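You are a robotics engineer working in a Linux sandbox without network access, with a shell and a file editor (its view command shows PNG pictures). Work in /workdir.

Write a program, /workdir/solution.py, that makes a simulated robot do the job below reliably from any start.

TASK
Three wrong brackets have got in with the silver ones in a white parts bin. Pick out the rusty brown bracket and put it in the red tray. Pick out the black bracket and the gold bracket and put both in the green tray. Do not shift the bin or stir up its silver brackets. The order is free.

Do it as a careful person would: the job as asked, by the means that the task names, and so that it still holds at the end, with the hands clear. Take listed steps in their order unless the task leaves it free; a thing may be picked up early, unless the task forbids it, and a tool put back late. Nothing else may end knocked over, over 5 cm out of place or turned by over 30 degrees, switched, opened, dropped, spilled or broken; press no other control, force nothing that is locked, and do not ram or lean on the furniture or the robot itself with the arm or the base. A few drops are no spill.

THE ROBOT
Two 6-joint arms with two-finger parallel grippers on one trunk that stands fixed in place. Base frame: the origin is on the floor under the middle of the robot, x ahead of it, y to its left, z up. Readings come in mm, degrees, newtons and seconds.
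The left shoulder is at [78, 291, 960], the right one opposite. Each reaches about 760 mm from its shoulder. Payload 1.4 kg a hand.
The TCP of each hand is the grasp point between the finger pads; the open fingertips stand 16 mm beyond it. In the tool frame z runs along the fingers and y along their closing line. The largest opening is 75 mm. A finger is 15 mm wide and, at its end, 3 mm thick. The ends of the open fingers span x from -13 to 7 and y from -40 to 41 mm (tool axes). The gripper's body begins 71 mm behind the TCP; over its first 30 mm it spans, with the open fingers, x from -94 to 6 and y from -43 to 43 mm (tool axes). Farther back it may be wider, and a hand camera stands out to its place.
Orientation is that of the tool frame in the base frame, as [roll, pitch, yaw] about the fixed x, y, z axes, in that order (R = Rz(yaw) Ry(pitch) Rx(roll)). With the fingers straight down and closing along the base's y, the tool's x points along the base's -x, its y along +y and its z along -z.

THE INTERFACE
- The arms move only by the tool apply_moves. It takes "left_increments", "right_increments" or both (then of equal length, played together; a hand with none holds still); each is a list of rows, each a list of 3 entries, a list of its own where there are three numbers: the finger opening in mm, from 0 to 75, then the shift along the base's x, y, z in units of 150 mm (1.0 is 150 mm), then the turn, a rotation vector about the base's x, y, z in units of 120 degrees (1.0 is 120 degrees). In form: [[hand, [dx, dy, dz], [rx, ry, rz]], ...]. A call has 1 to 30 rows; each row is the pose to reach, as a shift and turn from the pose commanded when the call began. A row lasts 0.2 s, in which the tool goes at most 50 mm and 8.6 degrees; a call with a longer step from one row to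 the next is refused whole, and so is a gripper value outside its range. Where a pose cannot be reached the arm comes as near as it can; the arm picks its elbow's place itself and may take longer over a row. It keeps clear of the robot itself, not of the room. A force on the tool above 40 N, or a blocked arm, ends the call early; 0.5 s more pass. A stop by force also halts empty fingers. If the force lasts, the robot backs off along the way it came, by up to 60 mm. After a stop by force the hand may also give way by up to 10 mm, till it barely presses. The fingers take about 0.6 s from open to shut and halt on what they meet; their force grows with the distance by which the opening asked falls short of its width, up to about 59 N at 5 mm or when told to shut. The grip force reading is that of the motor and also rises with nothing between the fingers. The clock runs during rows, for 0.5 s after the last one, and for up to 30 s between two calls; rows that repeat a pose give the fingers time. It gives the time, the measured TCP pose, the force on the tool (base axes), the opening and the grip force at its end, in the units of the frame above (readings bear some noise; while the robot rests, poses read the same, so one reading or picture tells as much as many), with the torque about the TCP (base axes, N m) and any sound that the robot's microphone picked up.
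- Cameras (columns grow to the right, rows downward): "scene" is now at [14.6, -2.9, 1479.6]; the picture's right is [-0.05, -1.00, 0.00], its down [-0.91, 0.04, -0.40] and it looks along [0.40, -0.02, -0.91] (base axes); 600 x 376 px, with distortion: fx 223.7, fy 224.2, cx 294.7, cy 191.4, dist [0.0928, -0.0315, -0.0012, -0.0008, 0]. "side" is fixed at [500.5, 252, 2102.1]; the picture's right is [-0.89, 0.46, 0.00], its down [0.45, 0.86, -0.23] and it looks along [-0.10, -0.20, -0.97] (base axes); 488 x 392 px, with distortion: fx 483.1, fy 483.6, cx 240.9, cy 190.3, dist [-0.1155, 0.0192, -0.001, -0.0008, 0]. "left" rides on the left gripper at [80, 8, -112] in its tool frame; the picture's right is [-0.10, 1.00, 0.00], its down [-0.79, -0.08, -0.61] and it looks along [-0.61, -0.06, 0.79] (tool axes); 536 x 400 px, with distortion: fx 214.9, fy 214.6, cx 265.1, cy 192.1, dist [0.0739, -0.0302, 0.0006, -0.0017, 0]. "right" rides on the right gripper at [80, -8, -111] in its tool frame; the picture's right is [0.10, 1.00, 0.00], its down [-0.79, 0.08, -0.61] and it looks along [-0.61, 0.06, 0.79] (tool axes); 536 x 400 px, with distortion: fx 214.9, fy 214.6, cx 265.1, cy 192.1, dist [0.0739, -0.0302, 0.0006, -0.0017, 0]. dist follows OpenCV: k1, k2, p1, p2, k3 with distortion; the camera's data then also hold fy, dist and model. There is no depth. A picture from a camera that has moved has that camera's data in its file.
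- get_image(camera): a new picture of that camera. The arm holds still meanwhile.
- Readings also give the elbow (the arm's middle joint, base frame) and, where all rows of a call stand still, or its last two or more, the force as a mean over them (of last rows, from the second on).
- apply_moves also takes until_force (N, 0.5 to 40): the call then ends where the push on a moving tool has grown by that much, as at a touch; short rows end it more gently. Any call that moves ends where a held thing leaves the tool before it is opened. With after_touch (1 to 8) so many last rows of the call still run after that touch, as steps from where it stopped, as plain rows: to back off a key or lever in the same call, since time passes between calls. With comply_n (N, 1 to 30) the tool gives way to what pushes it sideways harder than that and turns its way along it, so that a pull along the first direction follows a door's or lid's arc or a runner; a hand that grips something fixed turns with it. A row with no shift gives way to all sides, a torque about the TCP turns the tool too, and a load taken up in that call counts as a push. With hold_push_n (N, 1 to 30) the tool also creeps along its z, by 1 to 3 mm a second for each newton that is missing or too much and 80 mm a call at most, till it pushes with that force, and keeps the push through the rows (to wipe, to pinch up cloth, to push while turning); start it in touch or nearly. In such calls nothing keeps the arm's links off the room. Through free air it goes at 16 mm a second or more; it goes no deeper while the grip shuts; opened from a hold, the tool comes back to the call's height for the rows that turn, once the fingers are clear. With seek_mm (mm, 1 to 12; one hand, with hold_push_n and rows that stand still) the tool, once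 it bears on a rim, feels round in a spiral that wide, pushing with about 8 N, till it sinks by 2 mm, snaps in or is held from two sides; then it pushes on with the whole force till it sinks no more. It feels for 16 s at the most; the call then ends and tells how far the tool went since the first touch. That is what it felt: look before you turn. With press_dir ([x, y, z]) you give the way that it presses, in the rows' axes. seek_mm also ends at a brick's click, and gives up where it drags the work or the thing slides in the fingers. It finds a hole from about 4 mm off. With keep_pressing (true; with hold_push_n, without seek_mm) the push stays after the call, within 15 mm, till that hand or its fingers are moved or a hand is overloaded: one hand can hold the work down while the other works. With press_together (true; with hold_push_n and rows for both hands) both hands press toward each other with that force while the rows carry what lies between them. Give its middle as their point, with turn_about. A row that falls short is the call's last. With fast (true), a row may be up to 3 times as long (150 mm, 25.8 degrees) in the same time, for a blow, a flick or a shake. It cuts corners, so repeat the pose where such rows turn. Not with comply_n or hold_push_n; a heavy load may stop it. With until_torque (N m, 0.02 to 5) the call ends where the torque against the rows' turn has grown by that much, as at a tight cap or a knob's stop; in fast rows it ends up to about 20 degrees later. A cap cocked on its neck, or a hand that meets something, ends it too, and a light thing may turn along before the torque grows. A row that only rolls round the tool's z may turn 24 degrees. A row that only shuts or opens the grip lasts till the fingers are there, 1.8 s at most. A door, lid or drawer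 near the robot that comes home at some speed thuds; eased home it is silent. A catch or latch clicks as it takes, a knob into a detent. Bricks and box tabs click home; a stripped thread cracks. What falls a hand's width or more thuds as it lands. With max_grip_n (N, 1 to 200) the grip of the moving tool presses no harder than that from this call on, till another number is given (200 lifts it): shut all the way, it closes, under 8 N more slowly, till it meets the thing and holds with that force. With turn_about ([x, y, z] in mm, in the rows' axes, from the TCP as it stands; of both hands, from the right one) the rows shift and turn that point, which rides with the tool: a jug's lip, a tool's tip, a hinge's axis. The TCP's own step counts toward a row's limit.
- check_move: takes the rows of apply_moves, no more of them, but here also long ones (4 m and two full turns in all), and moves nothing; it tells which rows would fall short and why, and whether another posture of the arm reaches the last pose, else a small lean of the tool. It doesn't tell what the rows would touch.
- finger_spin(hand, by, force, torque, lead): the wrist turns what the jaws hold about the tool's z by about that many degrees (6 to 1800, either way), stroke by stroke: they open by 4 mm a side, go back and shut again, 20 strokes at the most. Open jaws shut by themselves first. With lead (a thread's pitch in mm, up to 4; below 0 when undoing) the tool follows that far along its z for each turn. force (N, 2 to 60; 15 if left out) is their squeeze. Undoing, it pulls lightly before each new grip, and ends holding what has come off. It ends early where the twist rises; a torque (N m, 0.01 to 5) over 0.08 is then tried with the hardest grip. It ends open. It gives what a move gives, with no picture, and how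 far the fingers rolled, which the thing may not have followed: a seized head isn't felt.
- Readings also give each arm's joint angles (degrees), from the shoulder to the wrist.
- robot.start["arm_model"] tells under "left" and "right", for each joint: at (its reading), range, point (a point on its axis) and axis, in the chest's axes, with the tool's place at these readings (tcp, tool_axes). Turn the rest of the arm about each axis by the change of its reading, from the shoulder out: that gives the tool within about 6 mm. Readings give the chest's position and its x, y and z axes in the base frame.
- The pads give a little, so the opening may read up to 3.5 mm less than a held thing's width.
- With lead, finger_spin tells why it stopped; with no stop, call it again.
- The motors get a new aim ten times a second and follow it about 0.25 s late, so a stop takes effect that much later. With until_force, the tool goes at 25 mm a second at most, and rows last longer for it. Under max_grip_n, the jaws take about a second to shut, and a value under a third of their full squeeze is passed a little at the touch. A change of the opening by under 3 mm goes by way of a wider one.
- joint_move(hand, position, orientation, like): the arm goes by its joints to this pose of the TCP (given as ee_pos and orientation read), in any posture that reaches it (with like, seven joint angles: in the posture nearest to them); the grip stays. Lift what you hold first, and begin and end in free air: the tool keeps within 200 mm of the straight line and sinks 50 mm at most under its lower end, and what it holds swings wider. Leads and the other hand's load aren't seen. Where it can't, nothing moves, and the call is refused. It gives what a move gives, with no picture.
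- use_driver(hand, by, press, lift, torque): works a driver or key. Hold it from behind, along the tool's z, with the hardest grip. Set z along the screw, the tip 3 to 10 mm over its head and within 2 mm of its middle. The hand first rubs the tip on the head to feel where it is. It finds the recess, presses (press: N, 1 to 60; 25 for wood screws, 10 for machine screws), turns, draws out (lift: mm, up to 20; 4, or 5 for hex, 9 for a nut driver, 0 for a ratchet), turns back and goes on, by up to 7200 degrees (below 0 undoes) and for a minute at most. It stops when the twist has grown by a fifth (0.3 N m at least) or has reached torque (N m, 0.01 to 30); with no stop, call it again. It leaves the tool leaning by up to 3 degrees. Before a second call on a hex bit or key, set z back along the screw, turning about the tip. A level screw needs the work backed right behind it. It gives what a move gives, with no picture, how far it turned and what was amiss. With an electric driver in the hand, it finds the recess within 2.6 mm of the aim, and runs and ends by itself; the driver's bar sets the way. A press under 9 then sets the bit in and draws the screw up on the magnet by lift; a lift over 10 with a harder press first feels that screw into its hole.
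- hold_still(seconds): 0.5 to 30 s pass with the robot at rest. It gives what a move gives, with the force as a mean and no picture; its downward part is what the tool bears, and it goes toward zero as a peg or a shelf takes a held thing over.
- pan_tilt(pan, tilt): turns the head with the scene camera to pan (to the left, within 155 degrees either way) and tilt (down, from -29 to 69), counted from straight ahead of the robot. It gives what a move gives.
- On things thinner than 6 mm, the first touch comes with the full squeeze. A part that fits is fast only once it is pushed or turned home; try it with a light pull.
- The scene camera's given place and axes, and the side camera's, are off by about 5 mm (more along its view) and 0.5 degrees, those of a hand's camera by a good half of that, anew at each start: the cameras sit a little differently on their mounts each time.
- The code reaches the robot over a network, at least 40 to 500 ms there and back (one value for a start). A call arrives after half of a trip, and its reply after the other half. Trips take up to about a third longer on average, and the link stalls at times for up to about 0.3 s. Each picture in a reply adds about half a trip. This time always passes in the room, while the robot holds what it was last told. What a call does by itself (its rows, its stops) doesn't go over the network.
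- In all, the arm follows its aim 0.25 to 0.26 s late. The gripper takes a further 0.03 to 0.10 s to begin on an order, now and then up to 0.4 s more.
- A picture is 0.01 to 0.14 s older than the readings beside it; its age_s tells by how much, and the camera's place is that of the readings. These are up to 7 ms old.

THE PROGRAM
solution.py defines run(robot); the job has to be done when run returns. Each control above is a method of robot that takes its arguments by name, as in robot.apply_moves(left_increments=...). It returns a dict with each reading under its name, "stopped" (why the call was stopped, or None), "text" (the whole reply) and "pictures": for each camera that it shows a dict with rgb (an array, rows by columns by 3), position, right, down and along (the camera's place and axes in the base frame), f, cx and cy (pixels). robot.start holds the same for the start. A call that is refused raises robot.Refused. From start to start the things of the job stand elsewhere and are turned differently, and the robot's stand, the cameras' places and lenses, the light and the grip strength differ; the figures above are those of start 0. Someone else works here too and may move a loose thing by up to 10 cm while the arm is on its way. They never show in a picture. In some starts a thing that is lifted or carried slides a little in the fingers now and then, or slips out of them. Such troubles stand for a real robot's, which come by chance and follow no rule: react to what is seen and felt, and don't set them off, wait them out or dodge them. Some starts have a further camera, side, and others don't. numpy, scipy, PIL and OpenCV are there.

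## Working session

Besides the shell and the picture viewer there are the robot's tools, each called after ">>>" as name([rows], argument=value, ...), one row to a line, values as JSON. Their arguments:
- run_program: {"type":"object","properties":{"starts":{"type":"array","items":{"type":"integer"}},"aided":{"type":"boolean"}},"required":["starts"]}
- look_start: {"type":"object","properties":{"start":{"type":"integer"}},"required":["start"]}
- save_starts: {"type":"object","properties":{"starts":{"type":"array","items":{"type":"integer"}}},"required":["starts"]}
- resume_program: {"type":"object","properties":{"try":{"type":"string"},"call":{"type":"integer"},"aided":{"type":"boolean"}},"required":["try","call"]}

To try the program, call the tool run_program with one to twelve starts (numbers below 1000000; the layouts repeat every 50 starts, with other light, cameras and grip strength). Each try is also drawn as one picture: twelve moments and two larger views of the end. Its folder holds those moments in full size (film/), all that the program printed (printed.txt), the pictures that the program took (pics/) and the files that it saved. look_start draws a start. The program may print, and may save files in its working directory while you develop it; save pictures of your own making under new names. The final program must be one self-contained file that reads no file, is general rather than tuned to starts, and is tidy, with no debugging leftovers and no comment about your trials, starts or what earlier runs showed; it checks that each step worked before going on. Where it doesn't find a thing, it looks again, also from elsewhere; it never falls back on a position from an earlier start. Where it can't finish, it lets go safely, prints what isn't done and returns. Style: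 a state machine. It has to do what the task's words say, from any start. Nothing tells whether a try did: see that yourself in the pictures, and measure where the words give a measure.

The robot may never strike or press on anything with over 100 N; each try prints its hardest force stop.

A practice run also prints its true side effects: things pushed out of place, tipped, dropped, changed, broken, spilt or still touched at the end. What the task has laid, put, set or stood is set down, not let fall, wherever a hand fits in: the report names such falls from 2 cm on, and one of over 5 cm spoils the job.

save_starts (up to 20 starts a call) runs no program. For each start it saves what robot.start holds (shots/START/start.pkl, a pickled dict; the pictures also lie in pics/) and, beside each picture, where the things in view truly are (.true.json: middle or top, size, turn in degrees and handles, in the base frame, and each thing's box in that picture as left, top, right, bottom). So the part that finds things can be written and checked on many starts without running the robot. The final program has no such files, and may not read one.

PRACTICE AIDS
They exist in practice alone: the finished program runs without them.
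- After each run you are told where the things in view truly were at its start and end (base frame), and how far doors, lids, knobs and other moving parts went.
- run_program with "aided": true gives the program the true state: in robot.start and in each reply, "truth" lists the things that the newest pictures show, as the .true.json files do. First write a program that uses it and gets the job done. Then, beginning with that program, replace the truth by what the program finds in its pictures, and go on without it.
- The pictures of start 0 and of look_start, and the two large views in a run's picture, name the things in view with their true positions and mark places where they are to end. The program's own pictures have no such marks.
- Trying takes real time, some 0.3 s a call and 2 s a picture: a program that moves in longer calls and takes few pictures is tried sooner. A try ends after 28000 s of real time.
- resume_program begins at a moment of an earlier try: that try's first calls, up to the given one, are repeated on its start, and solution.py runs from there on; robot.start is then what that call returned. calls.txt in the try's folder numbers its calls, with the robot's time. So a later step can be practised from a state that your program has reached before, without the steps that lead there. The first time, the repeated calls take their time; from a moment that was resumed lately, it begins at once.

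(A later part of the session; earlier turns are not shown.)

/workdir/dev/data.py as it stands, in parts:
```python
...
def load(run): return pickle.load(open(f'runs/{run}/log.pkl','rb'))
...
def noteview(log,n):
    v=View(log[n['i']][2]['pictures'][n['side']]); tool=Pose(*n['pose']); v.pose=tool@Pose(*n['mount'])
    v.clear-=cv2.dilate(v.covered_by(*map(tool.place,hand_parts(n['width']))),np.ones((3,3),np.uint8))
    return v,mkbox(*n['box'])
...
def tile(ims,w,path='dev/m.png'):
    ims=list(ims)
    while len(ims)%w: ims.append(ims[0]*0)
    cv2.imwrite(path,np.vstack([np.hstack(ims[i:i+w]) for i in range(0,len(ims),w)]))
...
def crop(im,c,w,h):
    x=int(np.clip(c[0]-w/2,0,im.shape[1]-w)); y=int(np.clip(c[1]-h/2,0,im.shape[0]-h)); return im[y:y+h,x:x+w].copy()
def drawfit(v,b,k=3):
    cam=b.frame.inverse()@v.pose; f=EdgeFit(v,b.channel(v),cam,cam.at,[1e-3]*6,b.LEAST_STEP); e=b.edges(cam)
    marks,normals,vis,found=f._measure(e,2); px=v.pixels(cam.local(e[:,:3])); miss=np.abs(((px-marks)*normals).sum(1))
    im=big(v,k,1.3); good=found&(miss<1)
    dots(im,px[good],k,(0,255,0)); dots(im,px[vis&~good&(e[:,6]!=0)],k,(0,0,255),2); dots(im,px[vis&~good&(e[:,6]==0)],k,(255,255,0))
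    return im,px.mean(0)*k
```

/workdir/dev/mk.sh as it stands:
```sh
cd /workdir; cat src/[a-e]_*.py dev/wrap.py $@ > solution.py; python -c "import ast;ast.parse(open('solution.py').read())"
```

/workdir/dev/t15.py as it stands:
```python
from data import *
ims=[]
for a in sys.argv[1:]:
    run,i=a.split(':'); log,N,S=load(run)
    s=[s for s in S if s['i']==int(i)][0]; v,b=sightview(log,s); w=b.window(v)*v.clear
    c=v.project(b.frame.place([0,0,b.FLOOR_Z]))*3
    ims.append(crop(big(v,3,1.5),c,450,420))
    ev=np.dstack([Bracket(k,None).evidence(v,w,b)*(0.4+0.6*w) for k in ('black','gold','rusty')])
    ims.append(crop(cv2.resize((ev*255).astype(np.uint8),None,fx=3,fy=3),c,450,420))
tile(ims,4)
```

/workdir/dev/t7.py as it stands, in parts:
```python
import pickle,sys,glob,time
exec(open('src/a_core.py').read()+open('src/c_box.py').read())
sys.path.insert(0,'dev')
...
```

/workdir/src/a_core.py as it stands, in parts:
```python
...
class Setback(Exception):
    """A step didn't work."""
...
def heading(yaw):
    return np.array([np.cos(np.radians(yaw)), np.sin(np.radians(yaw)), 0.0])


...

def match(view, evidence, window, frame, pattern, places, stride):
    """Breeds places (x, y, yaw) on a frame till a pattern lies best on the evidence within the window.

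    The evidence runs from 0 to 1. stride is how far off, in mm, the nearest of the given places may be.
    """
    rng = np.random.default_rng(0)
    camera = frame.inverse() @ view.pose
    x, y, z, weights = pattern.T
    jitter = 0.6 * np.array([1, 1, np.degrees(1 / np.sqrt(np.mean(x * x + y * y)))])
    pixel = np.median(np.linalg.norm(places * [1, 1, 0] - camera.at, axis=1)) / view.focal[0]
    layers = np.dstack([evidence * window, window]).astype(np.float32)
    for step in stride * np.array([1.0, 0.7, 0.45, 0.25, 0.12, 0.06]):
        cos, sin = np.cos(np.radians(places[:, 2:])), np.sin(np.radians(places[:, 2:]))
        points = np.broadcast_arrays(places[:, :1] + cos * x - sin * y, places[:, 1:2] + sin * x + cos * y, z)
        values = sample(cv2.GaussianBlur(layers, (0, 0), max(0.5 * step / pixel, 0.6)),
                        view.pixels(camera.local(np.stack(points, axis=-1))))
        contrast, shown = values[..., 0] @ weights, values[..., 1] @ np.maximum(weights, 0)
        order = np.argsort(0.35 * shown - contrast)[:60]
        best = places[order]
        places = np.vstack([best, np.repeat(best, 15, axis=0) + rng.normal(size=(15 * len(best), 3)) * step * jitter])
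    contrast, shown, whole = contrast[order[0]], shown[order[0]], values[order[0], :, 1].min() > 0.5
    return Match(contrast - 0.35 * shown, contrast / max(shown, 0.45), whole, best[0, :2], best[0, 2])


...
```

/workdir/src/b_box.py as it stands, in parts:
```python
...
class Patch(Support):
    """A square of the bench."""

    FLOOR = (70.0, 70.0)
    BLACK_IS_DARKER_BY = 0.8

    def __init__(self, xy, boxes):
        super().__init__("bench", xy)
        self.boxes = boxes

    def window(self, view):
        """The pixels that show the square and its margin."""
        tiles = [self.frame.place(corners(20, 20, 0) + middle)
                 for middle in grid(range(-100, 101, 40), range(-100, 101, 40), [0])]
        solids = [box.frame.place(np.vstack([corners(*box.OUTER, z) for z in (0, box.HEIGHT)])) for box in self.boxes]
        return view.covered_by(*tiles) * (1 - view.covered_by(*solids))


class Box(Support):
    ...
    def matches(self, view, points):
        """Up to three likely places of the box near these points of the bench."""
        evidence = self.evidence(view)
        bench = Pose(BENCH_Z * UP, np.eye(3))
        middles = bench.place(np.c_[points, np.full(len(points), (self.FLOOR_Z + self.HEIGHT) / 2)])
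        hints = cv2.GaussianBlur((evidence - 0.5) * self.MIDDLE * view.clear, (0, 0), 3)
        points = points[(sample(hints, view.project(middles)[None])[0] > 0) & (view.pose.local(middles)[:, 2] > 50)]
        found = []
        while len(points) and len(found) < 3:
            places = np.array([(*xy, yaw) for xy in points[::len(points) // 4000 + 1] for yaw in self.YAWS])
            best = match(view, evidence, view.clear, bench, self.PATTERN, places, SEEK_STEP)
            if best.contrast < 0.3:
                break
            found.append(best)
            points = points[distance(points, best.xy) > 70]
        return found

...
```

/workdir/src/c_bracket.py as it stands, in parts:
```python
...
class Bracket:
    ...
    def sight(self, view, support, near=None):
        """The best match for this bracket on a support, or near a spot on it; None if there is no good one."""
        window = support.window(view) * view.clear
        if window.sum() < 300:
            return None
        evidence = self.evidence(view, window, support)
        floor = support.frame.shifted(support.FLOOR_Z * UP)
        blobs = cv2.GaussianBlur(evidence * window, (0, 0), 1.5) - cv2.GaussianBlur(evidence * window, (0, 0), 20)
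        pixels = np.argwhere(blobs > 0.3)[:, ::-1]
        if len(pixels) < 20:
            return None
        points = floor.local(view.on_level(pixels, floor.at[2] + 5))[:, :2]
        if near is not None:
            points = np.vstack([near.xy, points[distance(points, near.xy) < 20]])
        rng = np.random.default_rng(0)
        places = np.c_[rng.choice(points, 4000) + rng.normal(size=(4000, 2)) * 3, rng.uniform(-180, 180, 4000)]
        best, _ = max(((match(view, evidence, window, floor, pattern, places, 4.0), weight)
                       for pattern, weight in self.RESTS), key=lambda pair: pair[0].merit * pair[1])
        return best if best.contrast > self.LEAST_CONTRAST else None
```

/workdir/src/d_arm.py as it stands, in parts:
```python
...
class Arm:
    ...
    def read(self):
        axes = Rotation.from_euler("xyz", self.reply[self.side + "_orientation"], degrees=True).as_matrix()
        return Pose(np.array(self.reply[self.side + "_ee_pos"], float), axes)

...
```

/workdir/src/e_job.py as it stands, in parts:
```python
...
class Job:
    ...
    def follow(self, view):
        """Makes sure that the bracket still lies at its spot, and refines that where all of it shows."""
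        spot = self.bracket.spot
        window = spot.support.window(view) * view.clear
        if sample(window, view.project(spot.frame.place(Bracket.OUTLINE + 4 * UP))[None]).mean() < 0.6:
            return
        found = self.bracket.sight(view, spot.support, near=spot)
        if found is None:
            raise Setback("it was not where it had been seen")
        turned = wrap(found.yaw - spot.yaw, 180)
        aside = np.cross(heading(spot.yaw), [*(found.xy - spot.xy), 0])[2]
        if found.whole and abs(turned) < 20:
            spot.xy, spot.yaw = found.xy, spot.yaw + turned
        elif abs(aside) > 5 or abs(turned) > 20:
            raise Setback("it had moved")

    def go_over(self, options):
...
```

View /workdir/dev/m.png

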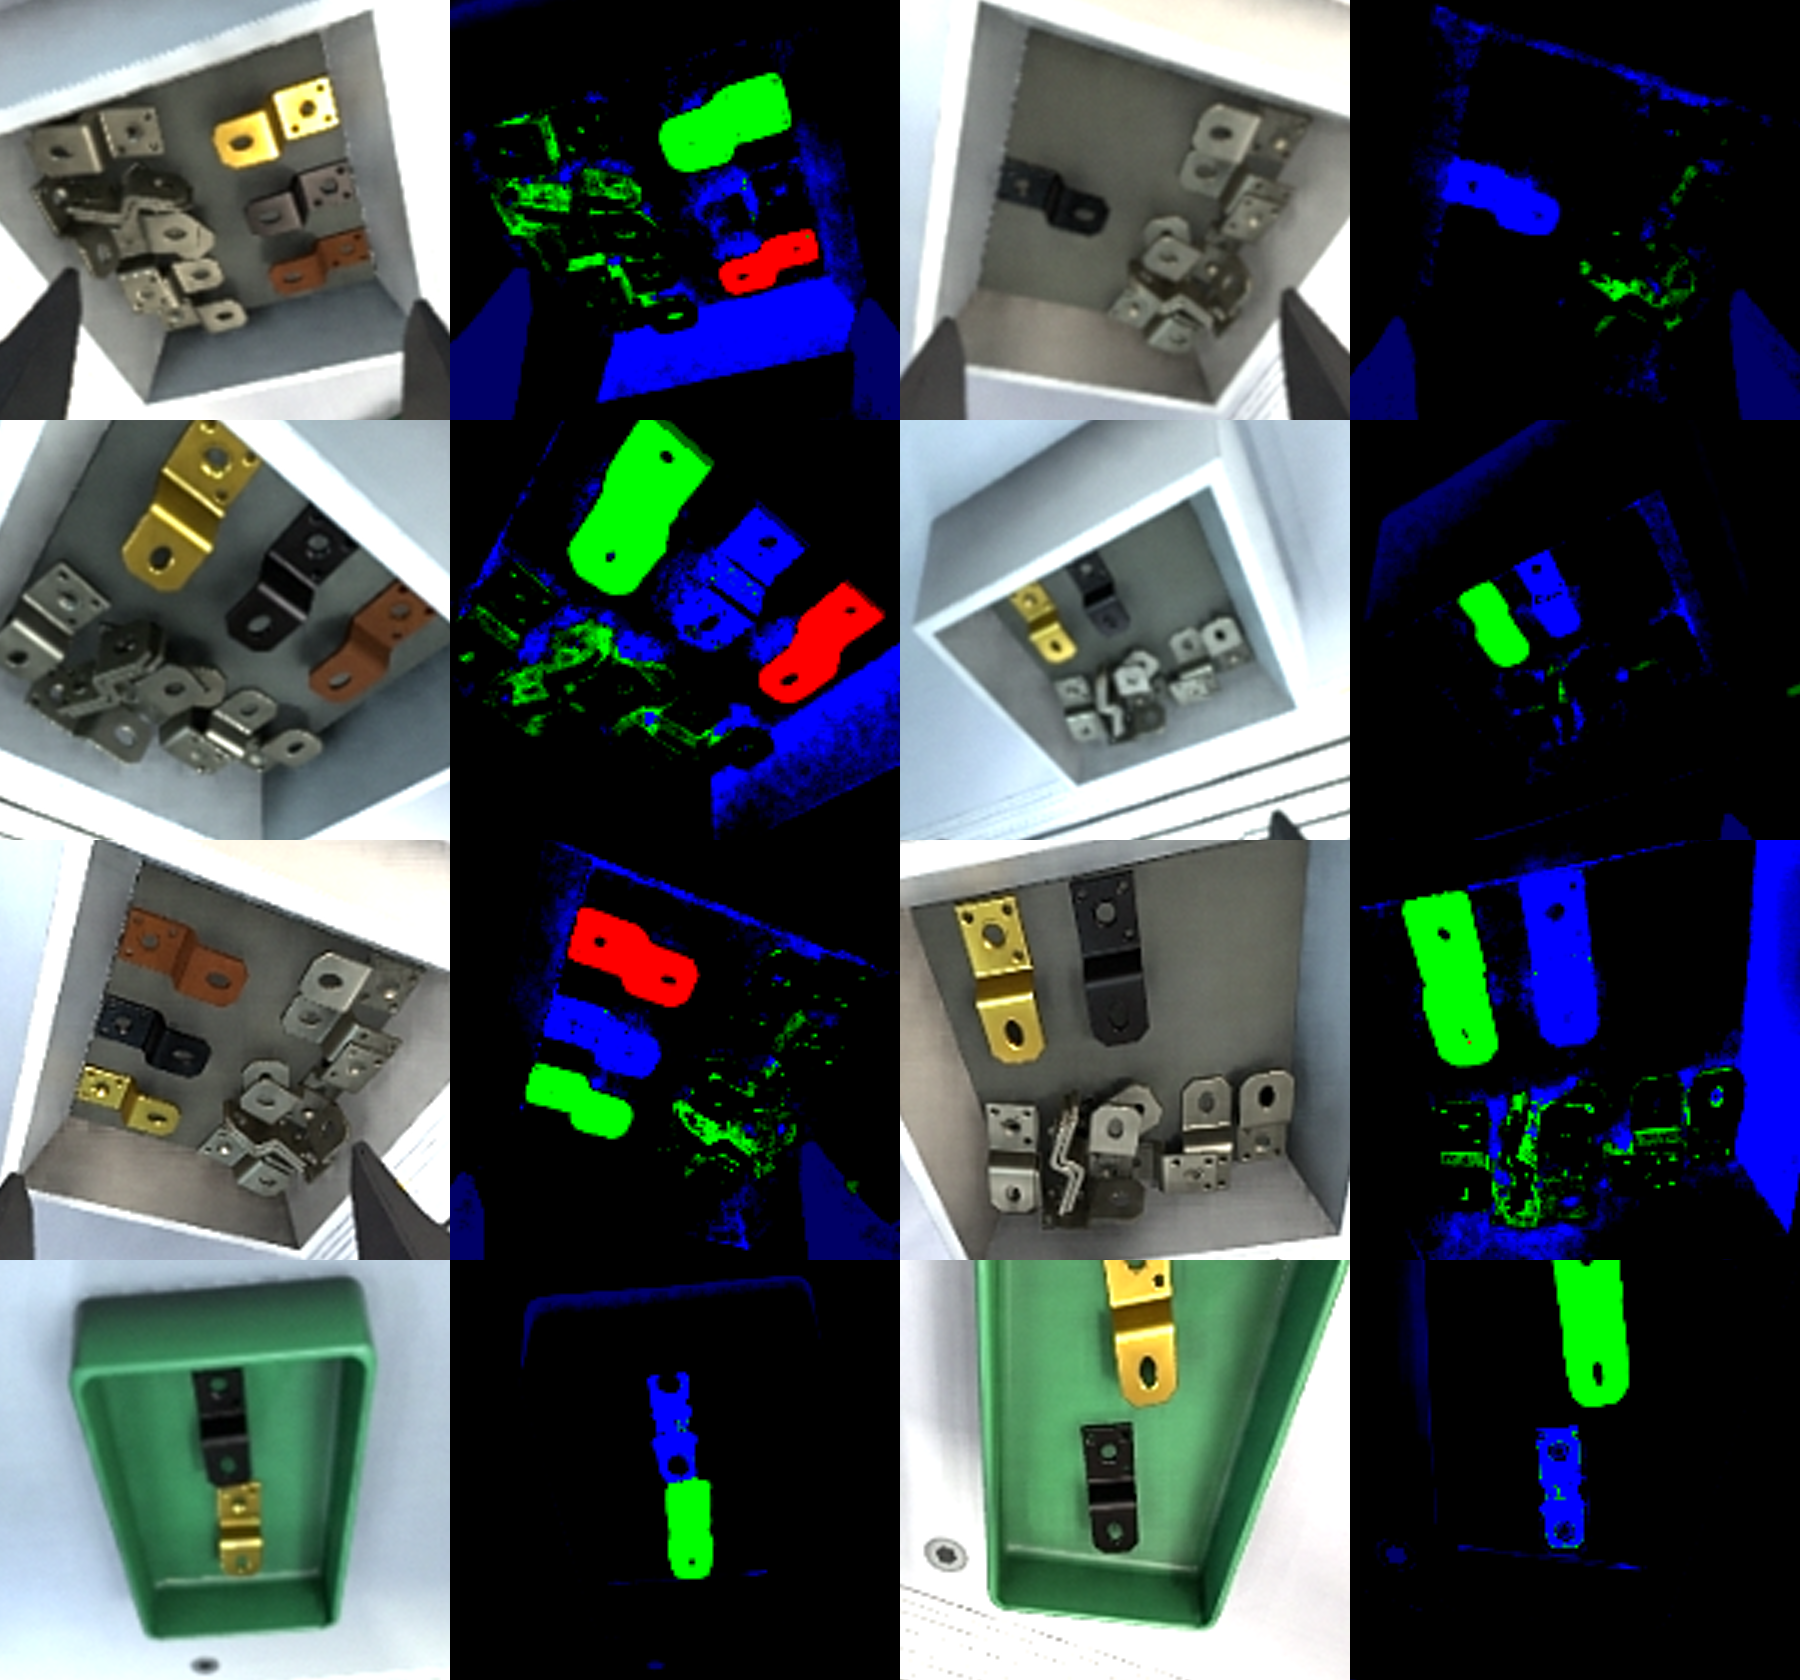

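```bash
cd /workdir && python - <<'E'
p='src/a_core.py'; s=open(p).read()
s=s.replace("def match(view, evidence, window, frame, pattern, places, stride):","def match(view, evidence, window, frame, pattern, places, stride, bounds=np.inf):")
s=s.replace('''    The evidence runs from 0 to 1. stride is how far off, in mm, the nearest of the given places may be.
''','''    The evidence runs from 0 to 1. stride is how far off, in mm, the nearest of the given places may be,
    and bounds are the largest sizes of x and y.
''')
s=s.replace('''        cos, sin = np.cos(np.radians(places[:, 2:]))''','''        places[:, :2] = np.clip(places[:, :2], -bounds, bounds)
        cos, sin = np.cos(np.radians(places[:, 2:]))''')
open(p,'w').write(s)
p='src/b_box.py'; s=open(p).read()
s=s.replace("    FLOOR = (70.0, 70.0)\n","    FLOOR = (90.0, 90.0)\n").replace("The pixels that show the square and its margin.","The pixels that show the square and a margin.")
s=s.replace("places = np.array([(*xy, yaw) for xy in points[::len(points) // 4000 + 1] for yaw in self.YAWS])","places = np.array([(*xy, yaw) for xy in points[::len(points) // 4000 + 1] for yaw in self.YAWS], float)")
open(p,'w').write(s)
p='src/c_bracket.py'; s=open(p).read()
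s=s.replace('''        best, _ = max(((match(view, evidence, window, floor, pattern, places, 4.0), weight)
''','''        bounds = np.subtract(support.FLOOR, 4)
        best, _ = max(((match(view, evidence, window, floor, pattern, places, 4.0, bounds), weight)
''')
open(p,'w').write(s)
p='src/e_job.py'; s=open(p).read()
s=s.replace('''        aside = np.cross(heading(spot.yaw), [*(found.xy - spot.xy), 0])[2]
        if found.whole and abs(turned) < 20:
            spot.xy, spot.yaw = found.xy, spot.yaw + turned
        elif abs(aside) > 5 or abs(turned) > 20:
            raise Setback("it had moved")
''','''        across = heading(spot.yaw + 90)[:2]
        shift = found.xy - spot.xy if found.whole else across * (across @ (found.xy - spot.xy))
        if abs(turned) > 20 or (not found.whole and np.linalg.norm(shift) > 6):
            raise Setback("it had moved")
        spot.xy, spot.yaw = spot.xy + shift, spot.yaw + turned
''')
s=s.replace("and refines that where all of it shows.","and refines that; lengthwise only if all of it shows.")
open(p,'w').write(s)
E
sh dev/mk.sh
```

```text
(no output)
```

>>> run_program(starts=[51,52,55,65,89,74])

```text
start 51: the program ran to its end; ended at 159 s after 93 calls; force stops 0; side effects: none; picture: runs/013_start51/film.png
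truly, at the start (base frame, mm): black bracket middle [426.0, 70.0, 824.0], turned 0.0 degrees; pass tray middle [466.0, 313.0, 794.0], turned -46.0 degrees; yellow zinc bracket middle [426.0, 43.0, 824.0], turned 0.0 degrees; rusty bracket middle [426.0, 97.0, 824.0], turned 0.0 degrees; reject tray middle [511.0, -165.0, 794.0], turned 83.0 degrees; steel bracket middle [474.0, 107.0, 824.0], turned -179.0 degrees; steel bracket middle [478.0, 91.0, 824.0], turned 177.0 degrees; white parts bin middle [450.0, 70.0, 813.0], turned -90.0 degrees; steel bracket middle [467.0, 62.0, 824.0], turned 117.0 degrees; steel bracket middle [475.0, 62.0, 827.0], turned 165.0 degrees; steel bracket middle [485.0, 76.0, 826.0], turned -93.0 degrees; steel bracket middle [472.0, 51.0, 829.0], turned 153.0 degrees; steel bracket middle [473.0, 48.0, 829.0], turned 153.0 degrees; steel bracket middle [474.0, 31.0, 826.0], turned -13.0 degrees; steel bracket middle [492.0, 53.0, 831.0], turned 85.0 degrees; steel bracket middle [621.0, 324.0, 784.0], turned -26.0 degrees
truly, at the end (base frame, mm): black bracket middle [487.0, 300.0, 789.0], turned 22.0 degrees; pass tray middle [466.0, 313.0, 794.0], turned -46.0 degrees; yellow zinc bracket middle [443.0, 326.0, 788.0], turned 3.0 degrees; rusty bracket middle [511.0, -166.0, 788.0], turned -1.0 degrees; reject tray middle [511.0, -165.0, 794.0], turned 83.0 degrees
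truly, parts that move: lamp button slides from 0 (shut) to 2 (open) mm: -0 at the start, -0 to -0 on the way, -0 at the end
calls 94 cpu 25 done [True, True, True]

start 52: the program ran to its end; ended at 160 s after 99 calls; force stops 0; side effects: none; picture: runs/013_start52/film.png
truly, at the start (base frame, mm): black bracket middle [476.0, -30.0, 824.0], turned 0.0 degrees; pass tray middle [529.0, 153.0, 794.0], turned 12.0 degrees; yellow zinc bracket middle [476.0, -57.0, 824.0], turned 0.0 degrees; rusty bracket middle [476.0, -3.0, 824.0], turned 0.0 degrees; reject tray middle [491.0, -188.0, 794.0], turned 51.0 degrees; steel bracket middle [524.0, -69.0, 826.0], turned -13.0 degrees; steel bracket middle [524.0, 7.0, 824.0], turned -179.0 degrees; steel bracket middle [523.0, -52.0, 829.0], turned 153.0 degrees; steel bracket middle [522.0, -49.0, 829.0], turned 153.0 degrees; white parts bin middle [500.0, -30.0, 813.0], turned -90.0 degrees; steel bracket middle [517.0, -38.0, 824.0], turned 117.0 degrees; steel bracket middle [528.0, -9.0, 824.0], turned 177.0 degrees; steel bracket middle [525.0, -38.0, 827.0], turned 165.0 degrees; steel bracket middle [542.0, -47.0, 831.0], turned 85.0 degrees; steel bracket middle [535.0, -24.0, 826.0], turned -93.0 degrees
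truly, at the end (base frame, mm): black bracket middle [507.0, 149.0, 788.0], turned 2.0 degrees; pass tray middle [529.0, 153.0, 794.0], turned 12.0 degrees; yellow zinc bracket middle [551.0, 152.0, 788.0], turned -18.0 degrees; rusty bracket middle [492.0, -188.0, 788.0], turned -28.0 degrees; reject tray middle [491.0, -188.0, 794.0], turned 51.0 degrees
calls 100 cpu 27 done [True, True, True]

start 55: the program ran to its end; ended at 175 s after 104 calls; force stops 0; side effects: none; picture: runs/013_start55/film.png
truly, at the start (base frame, mm): black bracket middle [526.0, 20.0, 824.0], turned 0.0 degrees; pass tray middle [642.0, 174.0, 794.0], turned -35.0 degrees; yellow zinc bracket middle [526.0, -7.0, 824.0], turned 0.0 degrees; rusty bracket middle [526.0, 47.0, 824.0], turned 0.0 degrees; reject tray middle [448.0, -213.0, 794.0], turned -150.0 degrees; steel bracket middle [574.0, 57.0, 824.0], turned -179.0 degrees; white parts bin middle [550.0, 20.0, 813.0], turned -90.0 degrees; steel bracket middle [578.0, 41.0, 824.0], turned 177.0 degrees; steel bracket middle [567.0, 12.0, 824.0], turned 117.0 degrees; steel bracket middle [575.0, 12.0, 827.0], turned 165.0 degrees; steel bracket middle [572.0, 1.0, 829.0], turned 153.0 degrees; steel bracket middle [573.0, -2.0, 829.0], turned 153.0 degrees; steel bracket middle [585.0, 26.0, 826.0], turned -93.0 degrees; steel bracket middle [574.0, -19.0, 826.0], turned -13.0 degrees; steel bracket middle [592.0, 3.0, 831.0], turned 85.0 degrees
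truly, at the end (base frame, mm): black bracket middle [627.0, 185.0, 788.0], turned -33.0 degrees; pass tray middle [642.0, 174.0, 794.0], turned -35.0 degrees; yellow zinc bracket middle [671.0, 163.0, 789.0], turned -13.0 degrees; rusty bracket middle [450.0, -213.0, 788.0], turned 30.0 degrees; reject tray middle [448.0, -213.0, 794.0], turned -150.0 degrees
truly, parts that move: lamp button slides from 0 (shut) to 2 (open) mm: -0 at the start, -0 to -0 on the way, -0 at the end
calls 105 cpu 32 done [True, True, True]

start 65: the program ran to its end; ended at 211 s after 100 calls; force stops 0; side effects: none; picture: runs/013_start65/film.png
truly, at the start (base frame, mm): black bracket middle [476.0, 70.0, 824.0], turned 0.0 degrees; pass tray middle [563.0, 270.0, 794.0], turned 68.0 degrees; yellow zinc bracket middle [476.0, 43.0, 824.0], turned 0.0 degrees; rusty bracket middle [476.0, 97.0, 824.0], turned 0.0 degrees; reject tray middle [453.0, -74.0, 794.0], turned -115.0 degrees; steel bracket middle [524.0, 107.0, 824.0], turned -179.0 degrees; steel bracket middle [528.0, 91.0, 824.0], turned 177.0 degrees; white parts bin middle [500.0, 70.0, 813.0], turned -90.0 degrees; steel bracket middle [524.0, 31.0, 826.0], turned -13.0 degrees; steel bracket middle [523.0, 48.0, 829.0], turned 153.0 degrees; steel bracket middle [522.0, 51.0, 829.0], turned 153.0 degrees; steel bracket middle [527.0, 32.0, 824.0], turned -11.0 degrees; steel bracket middle [517.0, 62.0, 824.0], turned 117.0 degrees; steel bracket middle [535.0, 76.0, 826.0], turned -93.0 degrees; steel bracket middle [525.0, 62.0, 827.0], turned 165.0 degrees; steel bracket middle [542.0, 53.0, 831.0], turned 85.0 degrees
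truly, at the end (base frame, mm): black bracket middle [555.0, 250.0, 788.0], turned -1.0 degrees; pass tray middle [563.0, 270.0, 794.0], turned 68.0 degrees; yellow zinc bracket middle [567.0, 292.0, 788.0], turned -3.0 degrees; rusty bracket middle [454.0, -75.0, 788.0], turned -31.0 degrees; reject tray middle [453.0, -74.0, 794.0], turned -115.0 degrees
calls 101 cpu 27 done [True, True, True]

start 89: the program ran to its end; ended at 480 s after 355 calls; force stops 0; side effects: none; picture: runs/013_start89/film.png
truly, at the start (base frame, mm): black bracket middle [315.0, -287.0, 824.0], turned -45.0 degrees; pass tray middle [429.0, -90.0, 794.0], turned 68.0 degrees; yellow zinc bracket middle [296.0, -306.0, 824.0], turned -45.0 degrees; rusty bracket middle [335.0, -268.0, 824.0], turned -45.0 degrees; reject tray middle [209.0, -499.0, 794.0], turned -16.0 degrees; steel bracket middle [322.0, -349.0, 826.0], turned -58.0 degrees; steel bracket middle [333.0, -336.0, 829.0], turned 108.0 degrees; steel bracket middle [335.0, -334.0, 829.0], turned 108.0 degrees; steel bracket middle [325.0, -350.0, 824.0], turned -56.0 degrees; steel bracket middle [339.0, -322.0, 824.0], turned 72.0 degrees; steel bracket middle [345.0, -327.0, 827.0], turned 120.0 degrees; steel bracket middle [350.0, -346.0, 831.0], turned 40.0 degrees; steel bracket middle [362.0, -324.0, 826.0], turned -138.0 degrees; steel bracket middle [367.0, -309.0, 824.0], turned 132.0 degrees; white parts bin middle [332.0, -304.0, 813.0], turned -135.0 degrees; steel bracket middle [376.0, -295.0, 824.0], turned 136.0 degrees
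truly, at the end (base frame, mm): black bracket middle [315.0, -287.0, 824.0], turned -45.0 degrees; pass tray middle [429.0, -90.0, 794.0], turned 68.0 degrees; yellow zinc bracket middle [413.0, -108.0, 788.0], turned 32.0 degrees; rusty bracket middle [208.0, -498.0, 788.0], turned -32.0 degrees; reject tray middle [209.0, -499.0, 794.0], turned -16.0 degrees; steel bracket middle [322.0, -349.0, 826.0], turned -58.0 degrees; steel bracket middle [325.0, -350.0, 824.0], turned -56.0 degrees; steel bracket middle [333.0, -336.0, 829.0], turned 108.0 degrees; steel bracket middle [335.0, -334.0, 829.0], turned 108.0 degrees; steel bracket middle [350.0, -346.0, 831.0], turned 41.0 degrees; steel bracket middle [345.0, -327.0, 827.0], turned 120.0 degrees; steel bracket middle [339.0, -322.0, 824.0], turned 73.0 degrees; steel bracket middle [362.0, -324.0, 826.0], turned -138.0 degrees; white parts bin middle [332.0, -304.0, 813.0], turned -135.0 degrees; steel bracket middle [367.0, -309.0, 824.0], turned 132.0 degrees; steel bracket middle [376.0, -295.0, 824.0], turned 136.0 degrees
truly, parts that move: lamp button slides from 0 (shut) to 2 (open) mm: -0 at the start, -0 to -0 on the way, -0 at the end; lamp head turns from -30 (shut) to 45 (open) degrees: 45 at the start, 45 to 45 on the way, 45 at the end
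SETBACK 16 approach rusty it was not where it had been seen
SETBACK 20 inspect rusty the bin was not where it had been seen
SETBACK 153 look_out black the right arm stopped short (out of reach)
SETBACK 207 inspect black the bin was not where it had been seen
SETBACK 273 approach black the right arm can't grip it
SETBACK 281 look_out black the left arm stopped short (out of reach)
SETBACK 354 look_out black the left arm didn't find it
The left hand is not drawn back: the left arm stopped short (out of reach)
Not done: the black bracket is not known to be in the green tray. the left arm didn't find it
calls 356 cpu 85 done [True, True, False]

start 74: the program ran to its end; ended at 208 s after 129 calls; force stops 0; side effects: none; picture: runs/013_start74/film.png
truly, at the start (base frame, mm): black bracket middle [426.0, 20.0, 824.0], turned 0.0 degrees; pass tray middle [342.0, 258.0, 794.0], turned -174.0 degrees; yellow zinc bracket middle [426.0, -7.0, 824.0], turned 0.0 degrees; rusty bracket middle [426.0, 47.0, 824.0], turned 0.0 degrees; reject tray middle [566.0, -203.0, 794.0], turned -7.0 degrees; steel bracket middle [474.0, 57.0, 824.0], turned -179.0 degrees; steel bracket middle [478.0, 41.0, 824.0], turned 177.0 degrees; white parts bin middle [450.0, 20.0, 813.0], turned -90.0 degrees; steel bracket middle [467.0, 12.0, 824.0], turned 117.0 degrees; steel bracket middle [474.0, -19.0, 826.0], turned -13.0 degrees; steel bracket middle [473.0, -2.0, 829.0], turned 153.0 degrees; steel bracket middle [472.0, 1.0, 829.0], turned 153.0 degrees; steel bracket middle [475.0, 12.0, 827.0], turned 165.0 degrees; steel bracket middle [485.0, 26.0, 826.0], turned -93.0 degrees; steel bracket middle [492.0, 3.0, 831.0], turned 85.0 degrees;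 steel bracket middle [621.0, 274.0, 784.0], turned -26.0 degrees
truly, at the end (base frame, mm): black bracket middle [369.0, 265.0, 788.0], turned -4.0 degrees; pass tray middle [340.0, 261.0, 794.0], turned -172.0 degrees; yellow zinc bracket middle [316.0, 261.0, 789.0], turned -6.0 degrees; rusty bracket middle [559.0, -202.0, 788.0], turned 14.0 degrees; reject tray middle [566.0, -203.0, 794.0], turned -7.0 degrees
truly, parts that move: lamp button slides from 0 (shut) to 2 (open) mm: -0 at the start, -0 to -0 on the way, -0 at the end; lamp head turns from -30 (shut) to 45 (open) degrees: 45 at the start, 45 to 45 on the way, 45 at the end
SETBACK 90 lower black the hand didn't get down to its goal
SETBACK 102 lower black the hand didn't get down to its goal
SETBACK 114 lower black the hand didn't get down to its goal
calls 130 cpu 33 done [True, True, True]
```

```bash
cd /workdir && sed -n 1,30p runs/013_start89/trace.txt | cut -c1-200; echo ...; grep -n "CHOOSE\|SETBACK\|STOP\|check:\|sight black" runs/013_start89/trace.txt | sed -n 8,60p | cut -c1-260
```

```text
  0 SURVEY rusty left w 75.1
  6    seek bin 1.1 [336.1, -311.2] -45.9
  6    seek red tray 1.26 [208.4, -503.5] -18.3
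  6    seek green tray 1.53 [426.3, -97.3] 68.0
  6 CHOOSE rusty left w 75.1
  6 LOOK_OUT rusty right w 74.9
  7    look 108 cost [np.float64(0.6)] [319.1, -290.7, 888.0] lean 15.0
  8 INSPECT rusty right w 74.9
  9    calib right True [80.9, -7.0, -108.2]
  9    locate bin True [0.99] box [333.8, -303.2] -45.5 tip [-19.9, -2.7, 69.3] lvl [0.7, 0.9] 2.1 J [1.9, -3.8, 124.4, 47.1, 98.5, 33.5] F [0.5, -0.9, 2.2]
  9    sight rusty bin False (np.float64(0.97), False, [-24.9, 26.9], -0.9)
  9 LOOK_OUT rusty right w 74.9
 10    look 108 cost [np.float64(0.6)] [363.1, -237.1, 888.0] lean 15.0
 11 INSPECT rusty right w 74.9
 12    locate bin True [0.34, 0.34, 1.0, 0.34] box [341.4, -295.3] 44.5 tip [55.8, 26.7, 76.0] lvl [-0.0, 1.0] 9.9 J [12.2, 6.4, 114.4, 45.1, 84.4, -24.0] F [-2.6, -1.0, -0.8]
 12    sight rusty bin False (np.float64(0.98), True, [19.9, 25.7], -89.9)
 12 APPROACH rusty right w 74.9
 13    plan 61 cost [np.float64(4.1)] bin [19.9, 25.7] -89.9 yaw 0 lean 15 open 25
 15    locate bin True [0.71, 0.74, 0.73, 0.97, 0.49, 0.2, 0.12, 0.11] box [333.3, -304.1] 134.3 tip [29.1, -29.7, 60.7] lvl [0.6, 1.5] 1.9 J [7.7, 0.8, 121.8, 47.5, 102.2, 51.9] F [2.5, 0.1, 1.1]
 15    sight rusty bin True None
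 15 SETBACK it was not where it had been seen
 15 RECOVER rusty right w 24.8
 16 CHOOSE rusty right w 24.8
 16 LOOK_OUT rusty right w 24.8
 17    look 108 cost [np.float64(0.6)] [339.6, -292.6, 888.0] lean 15.0
 18 INSPECT rusty right w 74.7
 19    locate bin False [0.59, 0.6, 0.57, 0.6] box [333.3, -304.1] 134.3 tip [3.2, -12.8, 68.7] lvl [0.6, 1.5] 1.9 J [2.0, -0.5, 121.6, 44.2, 84.0, -26.4] F [-1.6, 0.4, -0.3]
 19 SETBACK the bin was not where it had been seen
 19 RECOVER rusty right w 74.7
 20 SURVEY rusty right w 74.7
...
93: 79    sight black bin False None
97: 82    sight black bench False None
101: 85    sight black bench False None
105: 88    sight black bench False None
107: 89    check: right hand would fall short: row 9, 10, 11 (row 9: the arm would meet the robot's body; short by 20.0 mm and 4.0 degrees; no clear posture reaches the
110: 92    sight black bench False None
112: 93    check: right hand would fall short: row 7, 8, 9, 10, 11, 12, 13, 14, 15 (row 7: the arm would meet the robot's body; short by 9.0 mm and 4.0 degrees; another
113: 94    check: right hand would fall short: row 7, 8, 9, 10, 11, 12, 13, 14, 15 (row 7: the arm would meet the robot's body; short by 8.0 mm and 3.0 degrees; another
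116: 97    sight black bench False None
120:100    sight black bench False None
124:103    sight black bench False (np.float64(0.5), False, [66.8, 32.3], 154.1)
129:106    sight black bench False None
131:107    check: right hand would fall short: row 10, 11, 12, 13, 14 (row 10: the arm would meet the robot's body; short by 20.0 mm and 1.0 degrees; no clear posture r
132:108    check: right hand would fall short: row 12, 13 (row 12: the arm would meet the robot's body; short by 9.0 mm and 1.0 degrees; no clear posture reaches the la
133:109    check: right hand would fall short: row 9, 10, 11, 12 (row 9: the arm would meet the robot's body; short by 3.0 mm and 0.0 degrees; no clear posture reaches 
134:110    check: right hand would fall short: row 9, 10, 11, 12, 13 (row 9: the arm would meet the robot's body; short by 13.0 mm and 1.0 degrees; no clear posture rea
135:111    check: right hand would fall short: row 12, 13 (row 12: the arm would meet the robot's body; short by 9.0 mm and 1.0 degrees; no clear posture reaches the la
136:112    check: right hand would fall short: row 12, 13 (row 12: the arm would meet the robot's body; short by 15.0 mm and 1.0 degrees; no clear posture reaches the l
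137:113    check: right hand would fall short: row 12, 13, 14 (row 12: the arm would meet the robot's body; short by 5.0 mm and 0.0 degrees; no clear posture reaches th
138:114    check: right hand would fall short: row 10, 11, 12, 13 (row 10: the arm would meet the robot's body; short by 4.0 mm and 0.0 degrees; no clear posture reache
141:118    sight black bench False None
143:119    check: right hand would fall short: row 5, 6, 7, 8, 9, 10, 11, 12, 13, 14, 15, 16, 17, 18, 19 (row 5: the arm would meet the robot's body; short by 1.0 mm an
144:120    check: right hand would fall short: row 5, 6, 7, 8, 9, 10, 11, 12, 13, 14, 15, 16, 17, 18, 19 (row 5: the arm would meet the robot's body; short by 2.0 mm an
145:121    check: right hand would fall short: row 5, 6, 7, 8, 9, 10, 11, 12, 13, 14, 15, 16, 17, 18, 19 (row 5: the arm would meet the robot's body; short by 1.0 mm an
146:122    check: right hand would fall short: row 5, 6, 7, 8, 9, 10, 11, 12 (row 5: the arm would meet the robot's body; short by 4.0 mm and 8.0 degrees; no clear post
147:123    check: right hand would fall short: row 4, 5, 6, 7, 8, 9, 10, 11, 12 (row 4: the arm would meet the robot's body; short by 4.0 mm and 4.0 degrees; no clear p
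148:124    check: right hand would fall short: row 6, 7, 8, 9, 10, 11, 12, 13, 14, 15, 16, 17, 18, 19 (row 6: the arm would meet the robot's body; short by 3.0 mm and 7
151:127    sight black bench False None
155:130    sight black bench False None
159:133    sight black bench False None
163:136    sight black bench False None
165:137    check: right hand would fall short: row 14, 15, 16, 17, 18, 19, 20, 21 (row 14: the arm would meet the robot's body; short by 15.0 mm and 5.0 degrees; no cle
166:138    check: right hand would fall short: row 13, 14 (row 13: the arm would meet the robot's body; short by 3.0 mm and 1.0 degrees; no clear posture reaches the la
170:141    sight black bench False None
172:142    check: right hand would fall short: row 9, 10, 11, 12, 13, 14, 15, 16 (row 9: the arm would meet the robot's body; short by 2.0 mm and 3.0 degrees; another p
173:143    check: right hand would fall short: row 5, 6, 7, 8, 9 (row 5: the arm would meet the robot's body; short by 4.0 mm and 2.0 degrees; no clear posture reaches 
176:146    sight black bench False None
181:149    sight black bench False None
184:152    STOP None ["right hand out of reach, approached as far as the arm can: row 6 (row 6: the arm would meet the robot's body; short by 6.0 mm and 2.0 degrees)", "right joints allow a turn about the tool's z of: [0.0, -20.0]"]
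185:152 SETBACK the right arm stopped short (out of reach)
187:153 CHOOSE black right w 75.1
191:157    sight black bench False None
195:160    sight black bench False (np.float64(0.51), False, [6.8, 1.0], -37.6)
200:163    sight black bench False None
205:166    sight black green tray False None
209:169    sight black bench False None
213:172    sight black bench False None
218:175    sight black bench False None
223:178    sight black bench False None
227:181    sight black bench False None
231:185    sight black bench False None
236:188    sight black bench False None
240:191    sight black bench False None
```

```bash
cd /workdir && awk '$1>=52 && $1<=130' runs/013_start74/trace.txt | grep -v "sight\|look " | cut -c1-220
```

```text
 52    plan 315 cost [np.float64(6.3)] green tray [-22.0, 0.0] -15.6 yaw 0 lean 12 open 25
 54    locate green tray True [0.72, 0.72, 0.72] box [334.2, 257.7] 5.8 tip [-16.4, 4.6, 102.9] lvl [-1.6, -1.7] -0.4 J [8.7, 0.3, 120.4, 48.8, 90.6, 1.4] F [3.7, -1.1, 0.8]
 54 LOWER gold left w 13.7
 56    locate green tray True [0.56, 0.84] box [329.8, 246.3] 4.9 tip [-18.2, 8.0, 35.0] lvl [-13.3, -4.7] -0.6 J [10.7, 6.4, 131.1, 32.7, 91.5, 0.7] F [-0.6, 1.2, 1.0]
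 58    locate green tray True [0.8, 0.87] box [331.4, 245.8] 5.0 tip [-26.0, 0.7, 39.5] lvl [-15.5, -4.2] 3.1 J [19.7, 11.7, 125.7, 39.5, 102.8, 7.4] F [-2.9, 2.5, 0.0]
 60    locate green tray True [0.81, 0.84] box [328.5, 255.1] 6.4 tip [-20.6, -8.1, 14.1] lvl [-15.1, -9.4] 3.5 J [20.9, 16.3, 127.5, 33.9, 105.1, 8.3] F [0.2, 0.4, 3.3]
 62    locate green tray True [0.17, 0.8] box [329.4, 256.5] 5.8 tip [-25.4, -1.9, 8.7] lvl [-17.3, -7.4] -2.4 J [18.2, 19.0, 124.2, 38.5, 103.0, 7.7] F [-2.9, 1.4, 0.8]
 64    locate green tray True [0.74, 0.72] box [329.3, 253.9] 5.5 tip [-22.4, 3.4, 14.4] lvl [-17.0, -7.0] -3.4 J [19.1, 16.9, 125.2, 38.0, 105.5, 7.9] F [3.0, -0.2, -1.5]
 65 RELEASE gold left w 13.7
 67 INSPECT gold left w 22.5
 68    locate green tray True [0.02, 0.69, 0.82, 0.42] box [342.3, 254.0] 6.2 tip [-37.1, 6.5, 110.1] lvl [-3.8, -7.0] 1.2 J [19.7, 7.1, 114.0, 59.1, 105.4, 8.2] F [-0.4, 1.0, -1.9]
 68 CHOOSE gold left w 22.5
 68 LOOK_OUT black left w 22.5
 70 INSPECT black left w 74.7
 71    locate bin True [0.99] box [451.4, 21.4] -1.2 tip [-5.7, -4.8, 71.9] lvl [-1.3, -1.6] 3.4 J [36.0, 42.2, 62.9, 57.7, 89.6, 1.1] F [-4.7, 4.7, -1.1]
 71 APPROACH black left w 74.7
 72    plan 52 cost [np.float64(1.0)] bin [-24.6, 0.2] 0.4 yaw 0 lean 15 open 25
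 74    locate bin True [1.0] box [451.3, 23.3] -1.3 tip [-26.4, -1.6, 68.4] lvl [-0.7, -1.8] 3.0 J [37.3, 43.3, 61.2, 65.5, 99.1, 35.5] F [-2.2, 2.7, 0.4]
 74 DESCEND black left w 24.9
 76    locate bin True [1.0] box [452.6, 24.4] -1.2 tip [-28.6, -2.8, 32.3] lvl [-0.4, -1.7] 2.6 J [37.1, 43.2, 69.6, 56.4, 97.9, 33.7] F [3.5, -3.5, 0.9]
 78    locate bin True [1.0] box [452.7, 24.1] -1.2 tip [-26.5, -0.9, 13.6] lvl [-0.6, -1.8] 2.8 J [36.6, 44.0, 72.6, 52.5, 97.7, 34.2] F [-0.3, -1.0, 1.8]
 80    locate bin True [0.96] box [451.5, 22.3] -1.5 tip [-26.4, -0.4, 1.2] lvl [-0.5, -1.8] 2.6 J [36.9, 44.9, 73.9, 49.9, 96.8, 29.5] F [1.1, -0.7, 3.3]
 80 GRIP black left w 24.9
 82 CARRY black left w 13.5
 83    plan 110 cost [np.float64(7.8)] green tray [22.0, 0.0] 4.6 yaw 0 lean 24 open 25
 85    locate green tray True [0.96] box [333.3, 262.3] 6.0 tip [29.8, -8.7, 109.2] lvl [0.3, -3.4] 6.0 J [10.4, -0.6, 122.5, 37.0, 99.0, 19.4] F [2.7, -1.1, 0.6]
 85 LOWER black left w 13.5
 87    locate green tray True [0.81, 0.81] box [334.4, 260.9] 6.1 tip [17.1, 1.9, 36.1] lvl [0.3, -3.5] 7.2 J [8.3, 6.4, 133.8, 20.6, 96.8, 17.7] F [0.5, -1.1, 1.4]
 89    locate green tray True [0.66, 0.79] box [350.8, 261.8] 6.0 tip [2.1, 1.7, 16.0] lvl [0.8, -3.3] 7.2 J [8.5, 10.0, 135.3, 15.7, 96.9, 17.7] F [0.9, -0.1, 2.0]
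 89 SETBACK the hand didn't get down to its goal
 89 RECOVER black left w 13.5
 91 CARRY black left w 13.5
 92    plan 112 cost [np.float64(7.7)] green tray [22.0, 0.0] -13.4 yaw 0 lean 24 open 25
 94    locate green tray True [0.91] box [336.6, 265.1] 5.8 tip [35.3, -5.0, 104.8] lvl [2.2, -3.7] 8.5 J [5.9, 2.3, 121.1, 35.7, 88.1, -1.1] F [-3.1, -0.2, -0.4]
 95    plan 112 cost [np.float64(7.7)] green tray [22.0, 0.0] -12.9 yaw 0 lean 24 open 25
 97    locate green tray True [0.97] box [336.2, 263.4] 5.8 tip [19.3, 1.4, 104.3] lvl [1.8, -3.5] 7.8 J [4.7, -1.0, 124.4, 36.2, 86.6, -1.5] F [2.1, -1.9, 0.2]
 97 LOWER black left w 13.4
 99    locate green tray True [0.88] box [333.8, 259.4] 5.5 tip [21.8, 4.9, 35.0] lvl [0.6, -3.1] 7.0 J [5.0, 6.9, 133.7, 19.1, 87.3, -0.9] F [0.3, 0.7, 2.0]
101    locate green tray True [0.68, 0.78] box [353.9, 260.3] 2.5 tip [-0.6, 3.8, 20.1] lvl [5.0, -6.4] 11.8 J [6.7, 9.2, 136.7, 13.3, 88.9, -0.1] F [0.5, 0.9, 2.2]
101 SETBACK the hand didn't get down to its goal
101 RECOVER black left w 13.4
103 CARRY black left w 13.4
104    plan 115 cost [np.float64(7.4)] green tray [22.0, 0.0] -10.1 yaw 0 lean 24 open 25
106    locate green tray True [0.82, 0.97, 0.97] box [337.6, 261.4] 5.2 tip [34.3, -4.7, 99.3] lvl [0.6, -4.4] 6.9 J [3.6, 5.4, 118.5, 38.2, 83.1, -1.6] F [-3.1, -0.8, 0.1]
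107    plan 112 cost [np.float64(7.7)] green tray [22.0, 0.0] -13.1 yaw 0 lean 24 open 25
109    locate green tray True [1.0] box [336.1, 261.2] 5.5 tip [21.5, 1.6, 106.1] lvl [0.7, -3.9] 7.1 J [6.0, -0.6, 123.2, 37.1, 88.4, -1.2] F [2.8, -0.6, 0.3]
109 LOWER black left w 13.4
111    locate green tray True [0.92] box [333.9, 259.2] 5.7 tip [20.7, 1.3, 34.8] lvl [0.5, -2.8] 6.8 J [6.4, 7.0, 133.4, 19.5, 88.4, -0.6] F [0.3, 1.0, 2.0]
113    locate green tray True [0.74, 0.83] box [354.9, 257.7] 4.8 tip [0.1, 4.8, 21.2] lvl [1.5, -7.2] 13.0 J [6.8, 9.3, 136.8, 12.9, 88.9, -0.4] F [-0.7, 0.2, 2.0]
113 SETBACK the hand didn't get down to its goal
113 RECOVER black left w 13.4
115 CARRY black left w 13.4
116    plan 112 cost [np.float64(7.7)] green tray [22.0, 0.0] -12.9 yaw 0 lean 24 open 25
118    locate green tray True [0.97] box [346.9, 260.4] 4.8 tip [25.9, -3.5, 106.3] lvl [1.1, -6.0] 15.0 J [6.0, 6.6, 117.0, 39.6, 87.1, -1.2] F [-2.8, 0.0, -1.1]
118 LOWER black left w 13.4
120    locate green tray True [0.95] box [345.9, 259.2] 5.4 tip [19.8, 1.7, 34.7] lvl [2.2, -4.4] 14.0 J [5.9, 12.0, 129.1, 21.2, 87.6, -1.4] F [1.0, -0.7, 1.9]
122    locate green tray True [0.72, 0.73] box [349.1, 261.4] 5.6 tip [16.2, -2.0, 13.3] lvl [0.6, -8.0] 11.2 J [5.5, 13.3, 133.3, 13.7, 86.7, -0.9] F [-0.6, -1.1, 2.4]
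124    locate green tray True [0.7, 0.69] box [348.4, 260.8] 5.7 tip [19.5, 0.8, 15.8] lvl [0.5, -7.9] 11.0 J [5.9, 16.2, 127.7, 20.5, 88.1, -0.9] F [-5.4, 1.7, 1.2]
125 RELEASE black left w 13.4
127 INSPECT black left w 22.8
128    locate green tray True [0.81, 0.85, 0.85, 0.47] box [360.2, 268.7] 4.5 tip [8.4, -4.7, 105.8] lvl [3.6, -8.8] 11.1 J [5.9, 5.4, 117.5, 40.5, 88.4, -0.6] F [-0.2, -0.2, -2.3]
128 CHOOSE black left w 22.8
128 FINISH black left w 22.8
```

```bash
cd /workdir && cat > dev/t16.py <<'E'
from data import *
ims=[]; L={}
for a in sys.argv[1:]:
    run,i=a.split(':'); log,N,S=L.setdefault(run,None) or load(run); L[run]=(log,N,S)
    n=[n for n in N if n['i']==int(i)][0]; v,b=noteview(log,n); im,c=drawfit(v,b,2); im=crop(im,c,640,520); cv2.putText(im,a,(5,20),0,0.6,(0,255,255),2); ims.append(im)
tile(ims,3)
E
python dev/t16.py 013_start89:9 013_start89:12 013_start89:15 013_start89:19 013_start74:54 013_start74:56 013_start74:60 013_start74:87 013_start74:89; python dev/t15.py 013_start89:79; cp dev/m.png dev/m2.png;  python dev/t16.py 013_start89:9 013_start89:12 013_start89:15 013_start89:19 013_start74:54 013_start74:56 013_start74:60 013_start74:87 013_start74:89
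```

```text
(no output)
```

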